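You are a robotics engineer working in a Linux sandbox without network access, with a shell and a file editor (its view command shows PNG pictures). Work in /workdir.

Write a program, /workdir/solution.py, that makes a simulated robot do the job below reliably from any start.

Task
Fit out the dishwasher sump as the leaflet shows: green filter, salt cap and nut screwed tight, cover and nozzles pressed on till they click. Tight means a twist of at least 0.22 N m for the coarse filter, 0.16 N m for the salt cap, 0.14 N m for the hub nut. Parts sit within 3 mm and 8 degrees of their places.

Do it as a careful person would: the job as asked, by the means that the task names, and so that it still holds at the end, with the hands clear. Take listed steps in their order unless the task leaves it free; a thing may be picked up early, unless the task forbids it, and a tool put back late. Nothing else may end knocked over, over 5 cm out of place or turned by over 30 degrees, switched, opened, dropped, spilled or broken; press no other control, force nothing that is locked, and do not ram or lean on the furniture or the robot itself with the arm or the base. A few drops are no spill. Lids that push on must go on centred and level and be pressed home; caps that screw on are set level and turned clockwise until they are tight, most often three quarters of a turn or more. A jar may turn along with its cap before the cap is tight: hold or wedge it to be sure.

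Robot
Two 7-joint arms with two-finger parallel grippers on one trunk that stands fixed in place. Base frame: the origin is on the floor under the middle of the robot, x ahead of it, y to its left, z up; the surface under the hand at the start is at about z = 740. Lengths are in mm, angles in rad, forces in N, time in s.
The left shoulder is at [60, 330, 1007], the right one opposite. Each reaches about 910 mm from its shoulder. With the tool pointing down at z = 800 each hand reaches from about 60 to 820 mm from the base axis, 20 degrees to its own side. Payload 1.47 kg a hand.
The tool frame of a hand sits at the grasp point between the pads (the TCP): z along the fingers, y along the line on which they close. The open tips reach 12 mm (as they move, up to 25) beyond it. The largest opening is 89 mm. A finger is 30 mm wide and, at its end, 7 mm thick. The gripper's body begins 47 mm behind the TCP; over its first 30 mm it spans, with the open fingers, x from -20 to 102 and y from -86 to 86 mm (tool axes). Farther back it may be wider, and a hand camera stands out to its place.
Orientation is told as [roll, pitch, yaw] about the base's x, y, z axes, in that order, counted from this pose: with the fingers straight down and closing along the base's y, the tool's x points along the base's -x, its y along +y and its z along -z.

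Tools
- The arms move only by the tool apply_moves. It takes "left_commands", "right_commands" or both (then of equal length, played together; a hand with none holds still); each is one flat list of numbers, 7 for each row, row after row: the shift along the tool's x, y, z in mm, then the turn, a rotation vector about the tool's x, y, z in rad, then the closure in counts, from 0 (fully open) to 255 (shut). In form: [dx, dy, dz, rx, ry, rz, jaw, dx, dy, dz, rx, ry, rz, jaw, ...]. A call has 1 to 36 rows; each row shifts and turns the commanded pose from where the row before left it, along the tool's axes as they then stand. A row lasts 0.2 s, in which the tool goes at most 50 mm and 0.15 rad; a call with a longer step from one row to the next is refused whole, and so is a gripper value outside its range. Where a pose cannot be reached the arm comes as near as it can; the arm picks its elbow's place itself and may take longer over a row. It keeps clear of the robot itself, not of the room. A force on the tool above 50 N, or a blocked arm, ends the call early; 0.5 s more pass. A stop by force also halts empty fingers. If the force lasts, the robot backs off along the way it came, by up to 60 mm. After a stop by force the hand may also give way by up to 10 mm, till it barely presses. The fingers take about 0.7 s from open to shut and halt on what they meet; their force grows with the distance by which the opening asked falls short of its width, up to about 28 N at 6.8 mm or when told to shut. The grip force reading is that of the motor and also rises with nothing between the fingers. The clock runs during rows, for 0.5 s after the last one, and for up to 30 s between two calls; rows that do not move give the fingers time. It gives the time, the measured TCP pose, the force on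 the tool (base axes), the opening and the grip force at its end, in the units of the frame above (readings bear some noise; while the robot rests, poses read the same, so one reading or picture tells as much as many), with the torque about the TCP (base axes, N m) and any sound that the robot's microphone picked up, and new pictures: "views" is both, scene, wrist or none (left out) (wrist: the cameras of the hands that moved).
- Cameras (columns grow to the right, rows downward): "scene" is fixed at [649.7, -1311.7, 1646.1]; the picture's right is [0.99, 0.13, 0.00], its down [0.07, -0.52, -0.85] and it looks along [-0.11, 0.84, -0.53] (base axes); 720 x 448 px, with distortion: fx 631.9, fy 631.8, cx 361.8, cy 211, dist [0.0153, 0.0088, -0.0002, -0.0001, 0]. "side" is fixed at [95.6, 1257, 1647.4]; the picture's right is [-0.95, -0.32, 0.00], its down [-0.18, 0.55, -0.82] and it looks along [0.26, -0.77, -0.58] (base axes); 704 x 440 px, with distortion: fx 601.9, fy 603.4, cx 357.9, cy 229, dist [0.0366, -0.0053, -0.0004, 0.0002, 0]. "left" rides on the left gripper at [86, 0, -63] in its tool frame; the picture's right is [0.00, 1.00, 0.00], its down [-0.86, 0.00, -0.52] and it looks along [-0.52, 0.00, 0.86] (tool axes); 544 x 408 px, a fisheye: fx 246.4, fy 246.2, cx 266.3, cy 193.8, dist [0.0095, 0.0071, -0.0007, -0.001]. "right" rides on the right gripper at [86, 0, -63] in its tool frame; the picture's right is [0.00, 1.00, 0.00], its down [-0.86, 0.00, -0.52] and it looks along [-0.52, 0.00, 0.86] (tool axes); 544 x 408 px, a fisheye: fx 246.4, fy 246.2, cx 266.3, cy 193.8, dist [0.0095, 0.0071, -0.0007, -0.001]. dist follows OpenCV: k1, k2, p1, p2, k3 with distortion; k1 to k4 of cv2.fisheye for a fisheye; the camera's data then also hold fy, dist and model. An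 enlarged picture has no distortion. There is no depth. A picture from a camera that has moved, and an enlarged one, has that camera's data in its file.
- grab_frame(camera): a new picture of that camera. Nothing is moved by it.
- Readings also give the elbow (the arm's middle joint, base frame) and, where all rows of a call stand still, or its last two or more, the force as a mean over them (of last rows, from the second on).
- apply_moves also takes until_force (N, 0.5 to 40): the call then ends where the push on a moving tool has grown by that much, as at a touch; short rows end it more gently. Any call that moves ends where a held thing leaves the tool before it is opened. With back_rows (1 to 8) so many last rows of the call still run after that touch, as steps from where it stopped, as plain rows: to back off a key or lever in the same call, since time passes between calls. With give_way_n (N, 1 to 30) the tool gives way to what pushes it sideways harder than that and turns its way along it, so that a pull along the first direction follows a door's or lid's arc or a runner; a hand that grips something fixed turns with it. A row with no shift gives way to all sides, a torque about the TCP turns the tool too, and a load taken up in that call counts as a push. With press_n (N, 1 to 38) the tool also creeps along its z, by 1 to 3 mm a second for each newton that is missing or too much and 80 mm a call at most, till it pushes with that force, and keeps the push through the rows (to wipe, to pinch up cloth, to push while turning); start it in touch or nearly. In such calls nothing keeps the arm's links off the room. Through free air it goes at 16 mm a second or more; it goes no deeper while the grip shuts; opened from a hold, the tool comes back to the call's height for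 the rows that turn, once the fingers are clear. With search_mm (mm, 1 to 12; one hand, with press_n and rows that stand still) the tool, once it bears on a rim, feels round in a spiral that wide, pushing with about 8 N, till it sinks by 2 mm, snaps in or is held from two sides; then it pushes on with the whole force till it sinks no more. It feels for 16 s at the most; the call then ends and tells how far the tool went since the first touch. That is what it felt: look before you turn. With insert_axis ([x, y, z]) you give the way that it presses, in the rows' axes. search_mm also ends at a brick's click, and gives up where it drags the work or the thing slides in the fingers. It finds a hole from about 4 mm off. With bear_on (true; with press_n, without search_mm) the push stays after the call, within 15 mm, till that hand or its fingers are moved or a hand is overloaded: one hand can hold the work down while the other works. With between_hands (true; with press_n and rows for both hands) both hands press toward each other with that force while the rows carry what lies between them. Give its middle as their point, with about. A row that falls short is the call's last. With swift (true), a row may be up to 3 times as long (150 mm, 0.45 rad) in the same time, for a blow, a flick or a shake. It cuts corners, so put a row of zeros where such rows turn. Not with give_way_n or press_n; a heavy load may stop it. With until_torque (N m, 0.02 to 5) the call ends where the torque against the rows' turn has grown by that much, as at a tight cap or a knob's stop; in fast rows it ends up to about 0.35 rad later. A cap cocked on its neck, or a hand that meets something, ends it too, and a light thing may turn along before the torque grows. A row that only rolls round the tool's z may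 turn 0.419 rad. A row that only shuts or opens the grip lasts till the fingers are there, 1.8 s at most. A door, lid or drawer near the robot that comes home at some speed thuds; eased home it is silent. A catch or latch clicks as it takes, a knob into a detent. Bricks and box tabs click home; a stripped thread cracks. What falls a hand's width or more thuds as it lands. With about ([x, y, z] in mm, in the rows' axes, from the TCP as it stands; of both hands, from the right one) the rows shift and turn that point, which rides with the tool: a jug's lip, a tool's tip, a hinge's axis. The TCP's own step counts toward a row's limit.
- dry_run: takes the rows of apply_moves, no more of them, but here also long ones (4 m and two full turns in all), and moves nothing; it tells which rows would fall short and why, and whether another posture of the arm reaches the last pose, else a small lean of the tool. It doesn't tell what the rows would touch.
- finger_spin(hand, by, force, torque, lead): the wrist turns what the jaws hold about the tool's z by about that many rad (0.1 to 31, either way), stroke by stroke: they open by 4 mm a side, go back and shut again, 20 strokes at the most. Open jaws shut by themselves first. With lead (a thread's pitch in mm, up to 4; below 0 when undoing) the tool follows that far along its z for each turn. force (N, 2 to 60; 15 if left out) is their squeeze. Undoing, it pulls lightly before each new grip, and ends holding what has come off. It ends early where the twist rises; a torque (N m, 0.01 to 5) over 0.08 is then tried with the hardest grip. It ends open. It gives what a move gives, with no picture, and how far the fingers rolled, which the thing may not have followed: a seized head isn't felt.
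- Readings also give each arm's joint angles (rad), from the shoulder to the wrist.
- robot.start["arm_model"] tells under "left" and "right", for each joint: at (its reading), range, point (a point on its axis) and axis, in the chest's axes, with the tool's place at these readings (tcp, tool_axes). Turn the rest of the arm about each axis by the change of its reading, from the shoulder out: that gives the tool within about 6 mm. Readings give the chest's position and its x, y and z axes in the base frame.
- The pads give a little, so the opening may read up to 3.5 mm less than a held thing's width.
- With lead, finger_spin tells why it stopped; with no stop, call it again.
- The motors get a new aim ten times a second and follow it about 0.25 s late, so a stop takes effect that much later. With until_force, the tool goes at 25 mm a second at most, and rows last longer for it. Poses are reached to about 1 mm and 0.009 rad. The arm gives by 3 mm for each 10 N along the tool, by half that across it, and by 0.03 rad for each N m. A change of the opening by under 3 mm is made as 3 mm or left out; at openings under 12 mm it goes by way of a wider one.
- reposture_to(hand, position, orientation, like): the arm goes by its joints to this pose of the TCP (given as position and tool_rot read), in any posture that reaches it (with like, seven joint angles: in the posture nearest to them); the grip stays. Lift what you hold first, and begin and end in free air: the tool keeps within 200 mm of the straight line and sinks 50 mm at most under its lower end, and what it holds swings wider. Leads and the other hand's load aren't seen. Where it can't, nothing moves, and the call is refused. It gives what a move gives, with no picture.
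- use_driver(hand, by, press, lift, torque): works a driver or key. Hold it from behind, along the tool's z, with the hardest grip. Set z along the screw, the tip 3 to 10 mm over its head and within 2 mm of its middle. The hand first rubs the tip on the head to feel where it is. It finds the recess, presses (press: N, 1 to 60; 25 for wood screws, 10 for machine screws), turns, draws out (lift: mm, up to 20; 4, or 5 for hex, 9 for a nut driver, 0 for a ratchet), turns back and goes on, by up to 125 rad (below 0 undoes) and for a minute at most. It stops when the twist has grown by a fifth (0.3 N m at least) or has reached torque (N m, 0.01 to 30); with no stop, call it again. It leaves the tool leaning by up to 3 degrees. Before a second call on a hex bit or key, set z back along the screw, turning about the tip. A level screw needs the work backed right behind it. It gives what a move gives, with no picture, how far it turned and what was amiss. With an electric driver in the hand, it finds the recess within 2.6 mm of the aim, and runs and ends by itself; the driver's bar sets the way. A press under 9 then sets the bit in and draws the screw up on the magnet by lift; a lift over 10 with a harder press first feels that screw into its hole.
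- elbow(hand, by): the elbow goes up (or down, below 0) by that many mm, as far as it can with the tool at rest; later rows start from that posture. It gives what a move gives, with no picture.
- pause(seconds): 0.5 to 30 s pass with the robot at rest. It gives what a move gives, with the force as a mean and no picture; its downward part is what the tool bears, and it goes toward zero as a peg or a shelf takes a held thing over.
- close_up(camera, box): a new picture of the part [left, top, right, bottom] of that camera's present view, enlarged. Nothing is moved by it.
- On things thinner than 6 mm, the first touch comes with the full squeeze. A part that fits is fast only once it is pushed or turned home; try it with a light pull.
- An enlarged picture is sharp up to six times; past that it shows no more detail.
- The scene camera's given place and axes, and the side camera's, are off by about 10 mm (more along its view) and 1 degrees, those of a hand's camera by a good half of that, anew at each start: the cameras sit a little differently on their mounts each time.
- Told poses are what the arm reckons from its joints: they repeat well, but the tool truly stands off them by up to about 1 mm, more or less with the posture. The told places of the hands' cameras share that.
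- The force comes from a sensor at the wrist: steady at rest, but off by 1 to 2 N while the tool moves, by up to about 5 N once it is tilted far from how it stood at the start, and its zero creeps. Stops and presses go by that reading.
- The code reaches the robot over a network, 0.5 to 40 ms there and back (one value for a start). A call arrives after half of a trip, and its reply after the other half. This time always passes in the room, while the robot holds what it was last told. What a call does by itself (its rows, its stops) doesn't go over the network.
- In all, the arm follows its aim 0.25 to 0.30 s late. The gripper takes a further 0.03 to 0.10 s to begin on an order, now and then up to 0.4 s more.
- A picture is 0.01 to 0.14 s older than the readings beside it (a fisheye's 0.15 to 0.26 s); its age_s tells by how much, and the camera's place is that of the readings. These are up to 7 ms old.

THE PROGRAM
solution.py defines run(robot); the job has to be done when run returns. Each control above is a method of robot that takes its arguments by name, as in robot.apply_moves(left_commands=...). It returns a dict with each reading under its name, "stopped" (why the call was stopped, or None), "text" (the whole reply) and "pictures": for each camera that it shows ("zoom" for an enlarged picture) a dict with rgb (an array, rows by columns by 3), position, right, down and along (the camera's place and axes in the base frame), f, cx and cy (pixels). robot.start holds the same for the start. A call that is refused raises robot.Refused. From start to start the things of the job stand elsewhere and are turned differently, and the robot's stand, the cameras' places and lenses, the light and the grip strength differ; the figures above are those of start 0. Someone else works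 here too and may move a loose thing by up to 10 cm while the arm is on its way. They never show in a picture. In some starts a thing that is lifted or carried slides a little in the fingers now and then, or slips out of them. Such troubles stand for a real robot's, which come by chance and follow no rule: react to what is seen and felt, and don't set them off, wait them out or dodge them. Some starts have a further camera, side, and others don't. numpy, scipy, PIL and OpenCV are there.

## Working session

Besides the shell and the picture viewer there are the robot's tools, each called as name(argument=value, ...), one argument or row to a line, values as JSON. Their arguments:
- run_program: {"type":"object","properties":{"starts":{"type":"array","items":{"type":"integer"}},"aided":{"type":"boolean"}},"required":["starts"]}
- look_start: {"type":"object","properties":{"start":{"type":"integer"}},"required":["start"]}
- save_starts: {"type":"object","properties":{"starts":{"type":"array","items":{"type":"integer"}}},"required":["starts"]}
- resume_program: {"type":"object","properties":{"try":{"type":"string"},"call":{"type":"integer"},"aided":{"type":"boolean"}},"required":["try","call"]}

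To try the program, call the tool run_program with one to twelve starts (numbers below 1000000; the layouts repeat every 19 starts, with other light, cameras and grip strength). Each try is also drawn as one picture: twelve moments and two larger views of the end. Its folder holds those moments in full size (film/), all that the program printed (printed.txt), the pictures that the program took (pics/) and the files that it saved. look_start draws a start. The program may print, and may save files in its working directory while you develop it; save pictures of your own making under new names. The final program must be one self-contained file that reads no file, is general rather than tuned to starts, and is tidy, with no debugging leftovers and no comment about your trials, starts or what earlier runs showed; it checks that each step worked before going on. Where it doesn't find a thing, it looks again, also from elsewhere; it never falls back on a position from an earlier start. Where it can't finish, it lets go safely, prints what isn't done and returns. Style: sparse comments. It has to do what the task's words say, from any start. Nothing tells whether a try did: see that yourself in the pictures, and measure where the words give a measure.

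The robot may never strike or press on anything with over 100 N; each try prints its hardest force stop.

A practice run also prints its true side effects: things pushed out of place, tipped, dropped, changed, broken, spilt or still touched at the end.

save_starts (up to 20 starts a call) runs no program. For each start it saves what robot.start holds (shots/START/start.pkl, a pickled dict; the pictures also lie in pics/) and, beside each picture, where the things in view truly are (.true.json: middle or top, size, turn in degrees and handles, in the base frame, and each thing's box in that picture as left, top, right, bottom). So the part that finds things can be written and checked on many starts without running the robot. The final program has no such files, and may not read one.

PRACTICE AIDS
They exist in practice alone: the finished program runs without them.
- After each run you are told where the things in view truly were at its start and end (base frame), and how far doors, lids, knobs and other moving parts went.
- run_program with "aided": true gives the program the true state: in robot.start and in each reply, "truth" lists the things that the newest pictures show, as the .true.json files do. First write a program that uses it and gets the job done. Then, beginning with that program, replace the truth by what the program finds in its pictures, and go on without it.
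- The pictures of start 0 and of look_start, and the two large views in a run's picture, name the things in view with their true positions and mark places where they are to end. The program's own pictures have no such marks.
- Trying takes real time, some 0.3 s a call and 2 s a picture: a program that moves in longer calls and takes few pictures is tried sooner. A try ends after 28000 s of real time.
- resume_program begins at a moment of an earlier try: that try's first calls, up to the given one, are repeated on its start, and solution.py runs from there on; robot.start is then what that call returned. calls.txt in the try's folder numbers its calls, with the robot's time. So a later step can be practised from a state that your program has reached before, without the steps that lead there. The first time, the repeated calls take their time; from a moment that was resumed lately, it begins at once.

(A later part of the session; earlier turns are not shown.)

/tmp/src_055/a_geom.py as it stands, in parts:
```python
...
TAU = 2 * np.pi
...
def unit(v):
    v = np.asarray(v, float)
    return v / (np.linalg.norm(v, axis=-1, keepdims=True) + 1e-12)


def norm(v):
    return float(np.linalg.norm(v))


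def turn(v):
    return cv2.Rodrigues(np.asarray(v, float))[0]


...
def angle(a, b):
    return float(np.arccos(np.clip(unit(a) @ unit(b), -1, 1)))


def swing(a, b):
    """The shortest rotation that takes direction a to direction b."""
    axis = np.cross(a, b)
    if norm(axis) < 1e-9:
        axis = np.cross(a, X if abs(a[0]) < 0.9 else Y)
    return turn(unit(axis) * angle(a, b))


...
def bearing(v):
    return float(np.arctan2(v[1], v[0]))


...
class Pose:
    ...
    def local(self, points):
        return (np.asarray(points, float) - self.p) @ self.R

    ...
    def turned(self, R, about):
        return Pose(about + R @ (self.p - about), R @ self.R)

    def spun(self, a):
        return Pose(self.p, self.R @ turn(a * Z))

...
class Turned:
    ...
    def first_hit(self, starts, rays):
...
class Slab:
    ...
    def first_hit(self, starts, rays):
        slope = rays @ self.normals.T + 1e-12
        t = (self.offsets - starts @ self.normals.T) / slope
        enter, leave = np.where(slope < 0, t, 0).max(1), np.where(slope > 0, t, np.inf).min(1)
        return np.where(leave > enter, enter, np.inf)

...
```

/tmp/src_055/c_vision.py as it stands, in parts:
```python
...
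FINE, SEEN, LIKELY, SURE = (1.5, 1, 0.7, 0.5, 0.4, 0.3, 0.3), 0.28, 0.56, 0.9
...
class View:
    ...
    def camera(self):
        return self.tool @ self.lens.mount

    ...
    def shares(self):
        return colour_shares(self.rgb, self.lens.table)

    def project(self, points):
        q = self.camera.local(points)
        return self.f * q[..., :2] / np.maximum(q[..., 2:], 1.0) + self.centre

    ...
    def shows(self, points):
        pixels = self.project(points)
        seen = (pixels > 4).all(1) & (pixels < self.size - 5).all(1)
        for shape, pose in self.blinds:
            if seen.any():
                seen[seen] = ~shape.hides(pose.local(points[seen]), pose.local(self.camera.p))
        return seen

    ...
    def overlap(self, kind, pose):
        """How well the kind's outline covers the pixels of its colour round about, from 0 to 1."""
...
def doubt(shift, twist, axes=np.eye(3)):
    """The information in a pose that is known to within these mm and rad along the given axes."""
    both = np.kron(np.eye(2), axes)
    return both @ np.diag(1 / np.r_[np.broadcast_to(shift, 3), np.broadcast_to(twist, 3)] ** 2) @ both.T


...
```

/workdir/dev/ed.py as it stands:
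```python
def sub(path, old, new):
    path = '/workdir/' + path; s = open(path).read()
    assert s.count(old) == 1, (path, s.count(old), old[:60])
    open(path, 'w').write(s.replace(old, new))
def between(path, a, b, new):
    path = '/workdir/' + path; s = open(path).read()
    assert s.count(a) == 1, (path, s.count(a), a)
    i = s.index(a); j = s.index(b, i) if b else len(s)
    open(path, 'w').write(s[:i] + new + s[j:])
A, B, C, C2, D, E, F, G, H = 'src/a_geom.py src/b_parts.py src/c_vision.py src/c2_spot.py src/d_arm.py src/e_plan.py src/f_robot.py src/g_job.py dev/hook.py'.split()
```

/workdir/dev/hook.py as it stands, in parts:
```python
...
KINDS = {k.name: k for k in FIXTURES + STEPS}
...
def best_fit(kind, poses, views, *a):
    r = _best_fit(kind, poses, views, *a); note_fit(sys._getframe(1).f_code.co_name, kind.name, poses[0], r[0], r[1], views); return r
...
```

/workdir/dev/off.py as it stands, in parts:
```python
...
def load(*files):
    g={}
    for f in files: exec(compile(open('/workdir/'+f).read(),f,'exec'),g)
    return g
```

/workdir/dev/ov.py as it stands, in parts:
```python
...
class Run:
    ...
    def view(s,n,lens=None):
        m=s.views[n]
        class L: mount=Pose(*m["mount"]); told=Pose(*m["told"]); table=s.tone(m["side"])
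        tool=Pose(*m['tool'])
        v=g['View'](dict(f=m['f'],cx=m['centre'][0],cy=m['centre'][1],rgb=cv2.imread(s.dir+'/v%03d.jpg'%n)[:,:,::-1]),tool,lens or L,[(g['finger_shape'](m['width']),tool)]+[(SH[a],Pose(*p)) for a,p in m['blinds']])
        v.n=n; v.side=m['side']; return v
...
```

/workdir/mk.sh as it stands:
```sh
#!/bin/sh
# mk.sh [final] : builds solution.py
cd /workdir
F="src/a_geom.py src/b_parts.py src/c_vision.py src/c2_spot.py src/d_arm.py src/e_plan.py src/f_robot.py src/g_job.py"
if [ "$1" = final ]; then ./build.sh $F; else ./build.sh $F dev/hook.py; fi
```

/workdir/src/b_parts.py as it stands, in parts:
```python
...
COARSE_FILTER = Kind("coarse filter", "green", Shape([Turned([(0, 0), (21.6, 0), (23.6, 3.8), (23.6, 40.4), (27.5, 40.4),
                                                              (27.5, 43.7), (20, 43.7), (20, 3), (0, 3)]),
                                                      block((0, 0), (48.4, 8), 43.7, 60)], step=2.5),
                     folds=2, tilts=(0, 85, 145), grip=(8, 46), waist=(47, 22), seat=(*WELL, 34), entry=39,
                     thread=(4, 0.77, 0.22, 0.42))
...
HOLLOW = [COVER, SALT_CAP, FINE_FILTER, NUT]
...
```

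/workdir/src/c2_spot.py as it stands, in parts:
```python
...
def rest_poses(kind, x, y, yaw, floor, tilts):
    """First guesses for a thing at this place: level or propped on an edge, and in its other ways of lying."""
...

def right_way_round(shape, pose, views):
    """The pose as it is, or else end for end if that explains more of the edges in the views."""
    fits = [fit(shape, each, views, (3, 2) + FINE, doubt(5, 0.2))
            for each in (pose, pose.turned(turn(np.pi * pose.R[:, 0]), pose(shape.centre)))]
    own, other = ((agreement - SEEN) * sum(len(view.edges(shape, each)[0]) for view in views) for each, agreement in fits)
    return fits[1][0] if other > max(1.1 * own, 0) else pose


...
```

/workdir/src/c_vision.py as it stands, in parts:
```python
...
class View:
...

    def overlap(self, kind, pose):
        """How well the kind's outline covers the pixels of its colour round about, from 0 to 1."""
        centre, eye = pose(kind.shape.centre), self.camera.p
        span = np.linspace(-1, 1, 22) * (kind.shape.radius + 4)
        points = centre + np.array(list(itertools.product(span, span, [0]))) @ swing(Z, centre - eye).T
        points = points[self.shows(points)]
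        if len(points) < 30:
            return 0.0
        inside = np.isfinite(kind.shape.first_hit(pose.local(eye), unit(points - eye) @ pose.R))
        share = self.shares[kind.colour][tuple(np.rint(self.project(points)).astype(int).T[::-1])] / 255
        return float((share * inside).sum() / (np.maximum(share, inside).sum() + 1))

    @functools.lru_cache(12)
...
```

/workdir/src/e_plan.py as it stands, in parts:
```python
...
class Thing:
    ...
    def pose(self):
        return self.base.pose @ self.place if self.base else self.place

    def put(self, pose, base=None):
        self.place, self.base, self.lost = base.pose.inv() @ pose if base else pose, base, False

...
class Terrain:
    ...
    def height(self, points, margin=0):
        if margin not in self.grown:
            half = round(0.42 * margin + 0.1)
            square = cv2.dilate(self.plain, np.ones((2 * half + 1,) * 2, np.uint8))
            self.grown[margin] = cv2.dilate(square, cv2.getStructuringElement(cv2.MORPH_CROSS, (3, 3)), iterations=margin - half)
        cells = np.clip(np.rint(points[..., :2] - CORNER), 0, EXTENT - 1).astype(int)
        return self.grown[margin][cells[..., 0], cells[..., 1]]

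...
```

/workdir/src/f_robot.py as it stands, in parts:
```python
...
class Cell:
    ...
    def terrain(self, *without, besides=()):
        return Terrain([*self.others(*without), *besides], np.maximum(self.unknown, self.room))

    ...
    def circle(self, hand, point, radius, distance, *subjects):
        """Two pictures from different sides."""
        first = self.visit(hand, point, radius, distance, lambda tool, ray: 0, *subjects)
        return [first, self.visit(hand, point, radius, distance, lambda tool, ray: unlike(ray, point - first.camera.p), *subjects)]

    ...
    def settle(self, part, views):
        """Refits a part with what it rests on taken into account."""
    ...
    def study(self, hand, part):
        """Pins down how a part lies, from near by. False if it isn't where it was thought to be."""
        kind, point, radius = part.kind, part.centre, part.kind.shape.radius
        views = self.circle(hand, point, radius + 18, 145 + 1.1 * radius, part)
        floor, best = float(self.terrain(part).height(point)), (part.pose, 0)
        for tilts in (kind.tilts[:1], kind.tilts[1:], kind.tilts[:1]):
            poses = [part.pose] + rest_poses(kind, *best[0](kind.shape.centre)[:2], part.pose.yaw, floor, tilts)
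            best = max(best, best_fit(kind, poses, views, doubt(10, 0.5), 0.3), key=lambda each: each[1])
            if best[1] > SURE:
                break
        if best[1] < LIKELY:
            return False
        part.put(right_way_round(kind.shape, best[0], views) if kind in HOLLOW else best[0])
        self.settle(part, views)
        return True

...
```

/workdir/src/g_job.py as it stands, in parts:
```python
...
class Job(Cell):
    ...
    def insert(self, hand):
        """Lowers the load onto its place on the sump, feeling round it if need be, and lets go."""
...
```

```bash
cd /workdir && cat > /tmp/algo.py <<'EOF'
import sys,time; sys.path.insert(0,'/workdir/dev')
from st import *
import st
cases=pickle.load(open('/tmp/cases.pkl','rb'))
kind=COARSE_FILTER; kind.tilts=np.radians((0,85,145,180))
runs={}
def current(pose,views,floor):
    best=(pose,0)
    for tilts in (kind.tilts[:1], kind.tilts[1:], kind.tilts[:1]):
        poses=[pose]+rest_poses(kind,*best[0](kind.shape.centre)[:2],pose.yaw,floor,tilts)
        best=max(best,best_fit(kind,poses,views,doubt(10,0.5),0.3),key=lambda e:e[1])
        if best[1]>SURE: break
    return best
def cover(v,kind,pose):
    centre,eye=pose(kind.shape.centre),v.camera.p
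    span=np.linspace(-1,1,22)*(kind.shape.radius+4)
    points=centre+np.array(list(itertools.product(span,span,[0])))@swing(Z,centre-eye).T
    points=points[v.shows(points)]
    inside=np.isfinite(kind.shape.first_hit(pose.local(eye),unit(points-eye)@pose.R))
    share=v.shares[kind.colour][tuple(np.rint(v.project(points)).astype(int).T[::-1])]/255
    return points,inside,share
def centred(pose,views):
    shift=0
    for v in views:
        P,i,s=cover(v,kind,pose)
        shift=shift+(s@P/(s.sum()+1e-3)-P[i].mean(0))*[1,1,0]/len(views)
    return pose+shift
def colourfirst(pose,views,floor,top=10):
    poses=rest_poses(kind,*pose(kind.shape.centre)[:2],pose.yaw,floor,kind.tilts)
    poses=[centred(centred(p,views),views) for p in poses]
    poses.sort(key=lambda p:-np.mean([v.overlap(kind,p) for v in views]))
    return best_fit(kind,poses[:top],views,doubt(10,0.5),0.3)
if __name__=='__main__':
  for c in cases[int(sys.argv[1])::2][::2]:
    if c[0] not in runs: runs.clear(); runs[c[0]]=Run(c[0])
    r=runs[c[0]]; views=[r.view(n) for n in c[1]]; pose=Pose(*c[3]); floor=748.
    out=[]
    for f in (current,colourfirst):
        t=time.process_time(); p,s=f(pose,views,floor); out.append('%.2f t%3.0f>%4.0f o%.2f %4.1fs'%(s,np.degrees(angle(p.axis,Z)),np.degrees(bearing(p.axis)),np.mean([v.overlap(kind,p) for v in views]),time.process_time()-t))
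    print(c[0][-3:],c[1],'%.2f'%c[5],' | '.join(out),flush=True)
EOF
(./py /tmp/algo.py 0 > /tmp/a0.txt &  ./py /tmp/algo.py 1 > /tmp/a1.txt; wait); sort /tmp/a0.txt /tmp/a1.txt
```

```text
150 (141, 142) 0.74 0.73 t 85>  98 o0.71  6.3s | 0.78 t 88>  96 o0.73  2.7s
152 (155, 156) 0.78 0.79 t 75>  89 o0.74  5.7s | 0.61 t 85>  78 o0.68  2.1s
152 (170, 171) 0.71 0.87 t180> 157 o0.71  5.8s | 0.87 t180> 156 o0.71  2.1s
152 (173, 174) 0.70 0.70 t 86> 116 o0.71  5.4s | 0.91 t 84> 119 o0.77  2.2s
153 (153, 154) 0.70 0.90 t180>  89 o0.81  5.7s | 0.90 t179>  86 o0.81  2.1s
153 (158, 159) 0.63 0.91 t179> -77 o0.80  5.1s | 0.91 t180> -75 o0.80  2.1s
154 (119, 120) 0.58 0.67 t  8>-159 o0.68  5.6s | 0.96 t179>-166 o0.80  2.1s
154 (124, 125) 0.63 0.81 t174> 171 o0.78  5.7s | 0.94 t179> 121 o0.78  2.1s
155 (115, 116) 0.57 0.58 t 87> 102 o0.60  5.9s | 0.69 t 88> -98 o0.68  2.4s
155 (120, 121) 0.59 0.59 t 86> 104 o0.60  5.8s | 0.91 t 85> -84 o0.76  2.4s
155 (134, 135) 0.51 0.52 t 84> 102 o0.48  5.9s | 0.93 t 84> -79 o0.80  2.3s
155 (154, 155) 0.54 0.54 t 91> 105 o0.55  5.4s | 1.04 t 84> -78 o0.77  2.3s
155 (182, 183) 0.92 0.93 t 84> -78 o0.75  5.3s | 0.92 t 84> -78 o0.75  2.4s
156 (108, 109) 0.53 0.53 t 85> 101 o0.57  5.3s | 0.72 t 85>  94 o0.67  2.1s
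156 (138, 139) 0.83 0.83 t 84>  90 o0.66  5.7s | 0.58 t 85> 102 o0.62  2.1s
159 (106, 107) 0.73 0.74 t 83> -89 o0.73  5.6s | 0.77 t 84> -89 o0.72  2.2s
159 (119, 120) 0.59 0.91 t180>  97 o0.75  5.3s | 0.89 t179> 141 o0.74  2.2s
159 (123, 124) 0.64 0.89 t180> -43 o0.72  6.0s | 0.89 t180> -41 o0.72  2.3s
159 (136, 137) 0.58 0.90 t179> 176 o0.67  5.3s | 0.90 t179> 179 o0.66  2.1s
159 (140, 141) 0.60 0.90 t179> 168 o0.72  5.1s | 0.90 t179> 170 o0.72  2.3s
164 (112, 113) 0.60 0.60 t 80> -68 o0.63  5.6s | 0.80 t 86> 133 o0.74  2.4s
164 (117, 118) 0.59 0.58 t 89> -68 o0.69  5.6s | 0.75 t 85> 121 o0.75  2.4s
169 (111, 112) 0.72 0.73 t 83>  87 o0.69  6.0s | 0.75 t 84>  86 o0.67  2.8s
169 (116, 117) 0.56 0.63 t172> -41 o0.67  5.6s | 0.56 t 10>  77 o0.65  2.2s
169 (128, 129) 0.58 0.66 t162> -64 o0.68  5.4s | 0.55 t  8> 113 o0.65  2.2s
169 (132, 133) 0.89 0.89 t145> -48 o0.81  6.0s | 0.54 t 85>-108 o0.70  2.3s
169 (144, 145) 0.60 0.63 t170> -41 o0.72  5.7s | 0.57 t  3>-110 o0.67  2.3s
169 (148, 149) 0.65 0.64 t146>   6 o0.65  5.7s | 0.59 t  7> 162 o0.66  2.3s
```

```bash
cd /workdir && cat > /tmp/algo2.py <<'EOF'
from algo import *
def C(pose,views,floor):
    best=(pose,0)
    for k,tilts in enumerate((kind.tilts[:1], kind.tilts[1:], kind.tilts[:1])):
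        poses=rest_poses(kind,*best[0](kind.shape.centre)[:2],pose.yaw,floor,tilts)
        if k==1: poses=[centred(centred(p,views),views) for p in poses]
        best=max(best,best_fit(kind,[pose]+poses,views,doubt(10,0.5),0.3),key=lambda e:e[1])
        if best[1]>SURE: break
    return best
def D(pose,views,floor):
    best=(pose,0)
    for k,tilts in enumerate((kind.tilts[:1], kind.tilts[1:], kind.tilts[:1])):
        poses=rest_poses(kind,*best[0](kind.shape.centre)[:2],pose.yaw,floor,tilts)
        if k==1: poses=[centred(centred(p,views),views) for p in poses]
        best=max(best,best_fit(kind,[pose]+poses,views,doubt(10,0.5),0.3),key=lambda e:e[1])
        if best[1]>SURE: return best
    p=best[0]; c=p(kind.shape.centre)
    poses=[p.turned(turn(a*Z),c).spun(s) for a in (0,0.2,-0.2) for s in np.arange(0,np.pi,0.36)]
    return best, max(best,best_fit(kind,poses,views,doubt(10,0.5),0.3),key=lambda e:e[1])
for c in cases[int(sys.argv[1])::2][::2]:
    if c[0] not in runs: runs.clear(); runs[c[0]]=Run(c[0])
    r=runs[c[0]]; views=[r.view(n) for n in c[1]]; pose=Pose(*c[3]); floor=748.
    out=[]; t=time.process_time(); res=D(pose,views,floor)
    for p,s in ([res] if isinstance(res[0],Pose) else res):
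        out.append('%.2f t%3.0f>%4.0f o%.2f %4.1fs'%(s,np.degrees(angle(p.axis,Z)),np.degrees(bearing(p.axis)),np.mean([v.overlap(kind,p) for v in views]),time.process_time()-t))
    print(c[0][-3:],c[1],'%.2f'%c[5],' | '.join(out),flush=True)
EOF
export PYTHONPATH=/tmp; (./py /tmp/algo2.py 0 > /tmp/a0.txt &  ./py /tmp/algo2.py 1 > /tmp/a1.txt; wait); sort /tmp/a0.txt /tmp/a1.txt
```

```text
Traceback (most recent call last):
  File "/tmp/algo2.py", line 1, in <module>
    from algo import *
  File "/tmp/algo.py", line 2, in <module>
    from st import *
  File "/workdir/dev/st.py", line 1, in <module>
    from ov import *
  File "/workdir/dev/ov.py", line 2, in <module>
    import sys; from off import *; import cv2; from mont import mont
                                   ^^^^^^^^^^
ModuleNotFoundError: No module named 'cv2'
Traceback (most recent call last):
  File "/tmp/algo2.py", line 1, in <module>
    from algo import *
  File "/tmp/algo.py", line 2, in <module>
    from st import *
  File "/workdir/dev/st.py", line 1, in <module>
    from ov import *
  File "/workdir/dev/ov.py", line 2, in <module>
    import sys; from off import *; import cv2; from mont import mont
                                   ^^^^^^^^^^
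ModuleNotFoundError: No module named 'cv2'
```

```bash
cd /workdir && (./py /tmp/algo2.py 0 > /tmp/a0.txt &  ./py /tmp/algo2.py 1 > /tmp/a1.txt; wait); sort /tmp/a0.txt /tmp/a1.txt
```

```text
150 (141, 142) 0.74 0.78 t 85>  95 o0.73  8.5s | 0.94 t 84>  91 o0.76  8.5s
152 (155, 156) 0.78 0.79 t 75>  89 o0.74  7.9s | 0.82 t 77>  89 o0.73  7.9s
152 (170, 171) 0.71 0.87 t180> 156 o0.71  7.6s | 0.87 t180> 156 o0.71  7.6s
152 (173, 174) 0.70 0.91 t 84> 119 o0.77  6.2s
153 (153, 154) 0.70 0.89 t180>  87 o0.81  7.6s | 0.90 t179>  89 o0.81  7.6s
153 (158, 159) 0.63 0.91 t180> -72 o0.81  6.7s
154 (119, 120) 0.58 0.96 t179>-166 o0.80  6.7s
154 (124, 125) 0.63 0.94 t179> 122 o0.78  6.3s
155 (115, 116) 0.57 0.69 t 88> -98 o0.67  8.7s | 0.98 t 84> -90 o0.70  8.7s
155 (120, 121) 0.59 0.91 t 85> -84 o0.76  6.9s
155 (134, 135) 0.51 0.93 t 84> -79 o0.80  7.1s
155 (154, 155) 0.54 1.04 t 84> -78 o0.77  7.0s
155 (182, 183) 0.92 0.92 t 84> -78 o0.75  7.0s
156 (108, 109) 0.53 0.73 t 85>  96 o0.67  8.1s | 0.93 t 84>  91 o0.71  8.1s
156 (138, 139) 0.83 0.83 t 84>  90 o0.66  7.9s | 0.94 t 85>  89 o0.69  7.9s
159 (106, 107) 0.73 0.82 t 83> -90 o0.73  8.2s | 0.90 t 85> -91 o0.72  8.2s
159 (119, 120) 0.59 0.90 t180> 141 o0.74  8.4s | 0.91 t180> 107 o0.74  8.4s
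159 (123, 124) 0.64 0.89 t180> -40 o0.72  8.2s | 0.89 t180> -36 o0.72  8.2s
159 (136, 137) 0.58 0.90 t179> 177 o0.66  7.3s
159 (140, 141) 0.60 0.91 t179> 169 o0.72  7.0s
164 (112, 113) 0.60 0.81 t 86> 133 o0.75  9.0s | 0.95 t 84> 130 o0.76  9.0s
164 (117, 118) 0.59 0.77 t 85> 121 o0.77  8.5s | 0.97 t 84> 127 o0.78  8.5s
169 (111, 112) 0.72 0.74 t 84>  86 o0.67  9.8s | 0.94 t 84>  89 o0.73  9.8s
169 (116, 117) 0.56 0.72 t137> -43 o0.76  8.3s | 0.79 t138> -43 o0.75  8.3s
169 (128, 129) 0.58 0.69 t142> -40 o0.72  8.5s | 0.93 t144> -49 o0.75  8.5s
169 (132, 133) 0.89 0.89 t145> -48 o0.82  8.9s | 0.89 t145> -48 o0.82  8.9s
169 (144, 145) 0.60 0.66 t164> -15 o0.70  8.6s | 0.70 t157> -38 o0.74  8.6s
169 (148, 149) 0.65 0.67 t147> -31 o0.72  8.6s | 0.88 t144> -46 o0.82  8.6s
```

```bash
cd /workdir && cat > /tmp/e2.py <<'EOF'
from ed import *
sub(B, "folds=2, tilts=(0, 85, 145),", "folds=2, tilts=(0, 85, 145, 180),")
sub(C, '''    def overlap(self, kind, pose):
        """How well the kind's outline covers the pixels of its colour round about, from 0 to 1."""
        centre, eye = pose(kind.shape.centre), self.camera.p
        span = np.linspace(-1, 1, 22) * (kind.shape.radius + 4)
        points = centre + np.array(list(itertools.product(span, span, [0]))) @ swing(Z, centre - eye).T
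        points = points[self.shows(points)]
        if len(points) < 30:
            return 0.0
        inside = np.isfinite(kind.shape.first_hit(pose.local(eye), unit(points - eye) @ pose.R))
        share = self.shares[kind.colour][tuple(np.rint(self.project(points)).astype(int).T[::-1])] / 255
        return float((share * inside).sum() / (np.maximum(share, inside).sum() + 1))
''', '''    def screen(self, kind, pose):
        """Points on a screen through a thing, from its middle; which lie in its outline; how surely each has its colour."""
        centre, eye = pose(kind.shape.centre), self.camera.p
        span = np.linspace(-1, 1, 22) * (kind.shape.radius + 4)
        points = centre + np.array(list(itertools.product(span, span, [0]))) @ swing(Z, centre - eye).T
        points = points[self.shows(points)]
        inside = np.isfinite(kind.shape.first_hit(pose.local(eye), unit(points - eye) @ pose.R))
        share = self.shares[kind.colour][tuple(np.rint(self.project(points)).astype(int).T[::-1])] / 255
        return points - centre, inside, share

    def overlap(self, kind, pose):
        """How well the kind's outline covers the pixels of its colour round about, from 0 to 1."""
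        points, inside, share = self.screen(kind, pose)
        return float(share @ inside / (np.maximum(share, inside).sum() + 1)) if len(points) >= 30 else 0.0
''')
sub(C2, '''def right_way_round(''', '''def centred(kind, pose, views):
    """The pose slid along the floor till its outline lies over the pixels of the kind's colour."""
    for _ in range(2):
        shifts = [(share / (share.sum() + 1) - inside / (inside.sum() + 1)) @ points
                  for points, inside, share in (view.screen(kind, pose) for view in views)]
        pose = pose + np.mean(shifts, 0) * [1, 1, 0]
    return pose


def pin_down(kind, pose, views, floor):
    """Fits a part that rests near this pose, however it lies: (pose, score)."""
    def near(tilts):
        return rest_poses(kind, *best(kind.shape.centre)[:2], pose.yaw, floor, tilts)

    def guesses():
        for tilts in (kind.tilts[:1], kind.tilts[1:], kind.tilts[:1]):
            yield [pose] + near(tilts)
        if len(kind.tilts) > 1 and (score < 0.7 or abs(angle(best.axis, Z) - kind.tilts[0]) > 0.4):
            yield [centred(kind, each, views) for each in near(kind.tilts)]
            spins = np.arange(0, TAU / kind.folds, 0.36) if kind.folds else [0]
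            yield [best.turned(turn(a * Z), best(kind.shape.centre)).spun(spin) for a in (0, 0.2, -0.2) for spin in spins]

    best, score = pose, 0
    for poses in guesses():
        best, score = max((best, score), best_fit(kind, poses, views, doubt(10, 0.5), 0.3), key=lambda each: each[1])
        if score > SURE:
            break
    return best, score


def right_way_round(''')
between(F, '''        floor, best = float(self.terrain(part).height(point)), (part.pose, 0)''', '''        self.settle(part, views)''', '''        pose, score = pin_down(kind, part.pose, views, float(self.terrain(part).height(point)))
        if score < LIKELY:
            return False
        part.put(right_way_round(kind.shape, pose, views) if kind in HOLLOW else pose)
''')
EOF
./py /tmp/e2.py; grep -n "def study" -A14 src/f_robot.py; cat dev/ed.py
```

```text
215:    def study(self, hand, part):
216-        """Pins down how a part lies, from near by. False if it isn't where it was thought to be."""
217-        kind, point, radius = part.kind, part.centre, part.kind.shape.radius
218-        views = self.circle(hand, point, radius + 18, 145 + 1.1 * radius, part)
219-        pose, score = pin_down(kind, part.pose, views, float(self.terrain(part).height(point)))
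220-        if score < LIKELY:
221-            return False
222-        part.put(right_way_round(kind.shape, pose, views) if kind in HOLLOW else pose)
223-        self.settle(part, views)
224-        return True
225-
226-    def search(self, part):
227-        """Looks for a part round its last place, and then all over the table."""
228-        kind, last = part.kind, part.centre
229-        for wide in (False, True):
def sub(path, old, new):
    path = '/workdir/' + path; s = open(path).read()
    assert s.count(old) == 1, (path, s.count(old), old[:60])
    open(path, 'w').write(s.replace(old, new))
def between(path, a, b, new):
    path = '/workdir/' + path; s = open(path).read()
    assert s.count(a) == 1, (path, s.count(a), a)
    i = s.index(a); j = s.index(b, i) if b else len(s)
    open(path, 'w').write(s[:i] + new + s[j:])
A, B, C, C2, D, E, F, G, H = 'src/a_geom.py src/b_parts.py src/c_vision.py src/c2_spot.py src/d_arm.py src/e_plan.py src/f_robot.py src/g_job.py dev/hook.py'.split()
```

```bash
cd /workdir && cat > /tmp/reg.py <<'EOF'
import sys,time; sys.path.insert(0,'/workdir/dev')
from st import *
ds=sorted(glob.glob('/workdir/runs/05[378]_start*'))[int(sys.argv[1])::2]
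for d in ds:
    r=Run(d.split('/')[-1]); first={}; best={}
    for k,f in enumerate(r.fits):
        if f['by']=='study':
            key=tuple(f['views']); first.setdefault(key,f)
            if key not in best or f['score']>best[key]['score']: best[key]=f
    n=0
    for key,f in best.items():
        kind=KINDS[f['name']]; old=Pose(*f['pose']); t=angle(old.axis,Z)
        if kind is COARSE_FILTER or len(kind.tilts)<2 or f['score']>SURE or not (f['score']<0.7 or abs(t-kind.tilts[0])>0.4): continue
        n+=1
        if n>6: break
        views=[r.view(k) for k in key]; start=Pose(*first[key]['start'])
        low=start(kind.shape.points)[:,2].min(); floor=min((740.,748.,800.,861.),key=lambda z:abs(z-low))
        p,s=pin_down(kind,start,views,floor)
        dc=norm(p(kind.shape.centre)-old(kind.shape.centre)); da=np.degrees(angle(p.axis,old.axis))
        print(d[-12:],key,kind.name,'%.2f t%.0f -> %.2f t%.0f  d %.1f a %.0f'%(f['score'],np.degrees(t),s,np.degrees(angle(p.axis,Z)),dc,da),'***' if (dc>2 or da>8) and s>LIKELY else '',flush=True)
EOF
(timeout 560 ./py /tmp/reg.py 0 > /tmp/a0.txt &  timeout 560 ./py /tmp/reg.py 1 > /tmp/a1.txt; wait); cat /tmp/a0.txt /tmp/a1.txt | wc -l;  sort /tmp/a0.txt /tmp/a1.txt | grep '\*\*\*'; sort /tmp/a0.txt /tmp/a1.txt | grep -v '\*\*\*' | head -50
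```

```text
49
053_start125 (33, 34) check valve 0.80 t137 -> 1.27 t115  d 2.4 a 24 ***
057_start146 (102, 103) fine filter 0.53 t2 -> 0.69 t180  d 1.1 a 178 ***
057_start146 (106, 107) fine filter 0.55 t1 -> 0.66 t178  d 3.1 a 178 ***
057_start146 (126, 127) fine filter 0.58 t1 -> 0.68 t180  d 1.5 a 179 ***
057_start146 (134, 135) fine filter 0.46 t9 -> 0.68 t180  d 6.7 a 171 ***
057_start146 (138, 139) fine filter 0.54 t9 -> 0.66 t178  d 1.9 a 172 ***
057_start146 (94, 95) fine filter 0.61 t2 -> 0.78 t180  d 4.4 a 179 ***
057_start147 (89, 90) pump cover 0.67 t5 -> 0.80 t178  d 1.9 a 176 ***
057_start148 (154, 155) teal nozzle 0.31 t89 -> 0.98 t90  d 14.6 a 46 ***
057_start148 (57, 58) impeller 0.63 t135 -> 1.10 t135  d 6.8 a 46 ***
058_start150 (174, 175) hub nut 0.24 t32 -> 0.83 t7  d 13.4 a 36 ***
058_start150 (53, 54) impeller 0.42 t19 -> 1.11 t0  d 10.9 a 19 ***
058_start151 (130, 131) fine filter 0.72 t84 -> 0.89 t86  d 3.4 a 3 ***
058_start151 (60, 61) pump cover 0.03 t83 -> 0.80 t48  d 56.7 a 107 ***
058_start151 (85, 86) salt cap 0.28 t101 -> 1.14 t180  d 43.7 a 79 ***
058_start152 (129, 130) fine filter 0.62 t88 -> 0.96 t85  d 6.4 a 173 ***
058_start152 (132, 133) fine filter 0.57 t6 -> 0.75 t180  d 2.2 a 174 ***
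058_start152 (209, 210) hub nut 0.04 t83 -> 0.88 t7  d 28.3 a 91 ***
058_start152 (50, 51) impeller 0.33 t6 -> 1.08 t1  d 12.6 a 6 ***
058_start152 (69, 70) pump cover 0.07 t69 -> 1.12 t179  d 53.9 a 111 ***
058_start153 (199, 200) hub nut 0.01 t99 -> 0.83 t7  d 31.3 a 98 ***
058_start153 (66, 67) pump cover 0.09 t94 -> 0.83 t49  d 57.6 a 47 ***
058_start153 (91, 92) salt cap 0.26 t9 -> 1.22 t0  d 32.5 a 8 ***
053_start121 (133, 134) teal nozzle 0.00 t66 -> 0.00 t90  d 2.4 a 25 
053_start123 (164, 165) orange nozzle 0.00 t143 -> 0.00 t146  d 0.3 a 3 
057_start142 (133, 134) hub nut 0.51 t22 -> 0.51 t11  d 7.5 a 14 
057_start142 (153, 154) hub nut 0.01 t69 -> 0.07 t99  d 24.8 a 63 
057_start142 (155, 156) hub nut 0.48 t20 -> 0.53 t26  d 0.8 a 7 
057_start142 (157, 158) hub nut 0.51 t15 -> 0.53 t13  d 0.6 a 1 
057_start142 (163, 164) hub nut 0.12 t5 -> 0.10 t93  d 10.0 a 95 
057_start142 (38, 39) teal nozzle 0.00 t29 -> 0.00 t0  d 6.1 a 29 
057_start143 (41, 42) check valve 0.02 t20 -> 0.02 t88  d 15.9 a 106 
057_start145 (127, 128) orange nozzle 0.00 t65 -> 0.00 t92  d 3.0 a 33 
057_start145 (186, 187) orange nozzle 0.00 t132 -> 0.00 t92  d 1.0 a 40 
057_start145 (36, 37) orange nozzle 0.00 t126 -> 0.00 t92  d 4.0 a 38 
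057_start147 (57, 58) pump cover 0.33 t18 -> 0.50 t110  d 24.1 a 101 
057_start148 (129, 130) teal nozzle 0.00 t98 -> 0.00 t92  d 7.3 a 15 
057_start148 (150, 151) teal nozzle 0.00 t97 -> 0.00 t92  d 2.8 a 12 
057_start148 (30, 31) teal nozzle 0.00 t102 -> 0.00 t92  d 6.9 a 17 
057_start148 (62, 63) impeller 0.01 t100 -> 0.02 t104  d 26.5 a 32 
057_start149 (44, 45) check valve 0.04 t113 -> 0.05 t73  d 7.6 a 173 
058_start150 (123, 124) fine filter 0.70 t75 -> 0.71 t76  d 0.5 a 1 
058_start150 (72, 73) pump cover 0.02 t64 -> 0.06 t168  d 25.2 a 104 
058_start151 (127, 128) fine filter 0.73 t180 -> 0.73 t180  d 0.1 a 0 
058_start151 (135, 136) fine filter 0.02 t8 -> 0.06 t73  d 33.3 a 79 
058_start151 (157, 158) fine filter 0.42 t81 -> 0.44 t79  d 3.1 a 3 
058_start153 (121, 122) fine filter 0.89 t85 -> 0.88 t85  d 0.0 a 0 
058_start153 (126, 127) fine filter 0.67 t180 -> 0.66 t180  d 0.0 a 0 
058_start153 (129, 130) fine filter 0.89 t86 -> 0.88 t86  d 0.0 a 0 
```

```bash
cd /workdir && cat > /tmp/e3.py <<'EOF'
from ed import *
between(F, '''        kind, point, radius = part.kind, part.centre, part.kind.shape.radius
        views = self.circle(hand, point, radius + 18''', '''        self.settle(part, views)''', '''        kind, radius = part.kind, part.kind.shape.radius
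        for _ in range(2):
            point = part.centre
            views = self.circle(hand, point, radius + 18, 145 + 1.1 * radius, part)
            pose, score = pin_down(kind, part.pose, views, float(self.terrain(part).height(point)))
            if score < LIKELY:
                return False
            part.put(right_way_round(kind.shape, pose, views) if kind in HOLLOW else pose)
            if norm(part.centre - point) < 18:
                break
''')
EOF
./py /tmp/e3.py; echo '{"drop":0.3}' > dev/config.json; ./mk.sh
```

```text
2142 solution.py
```

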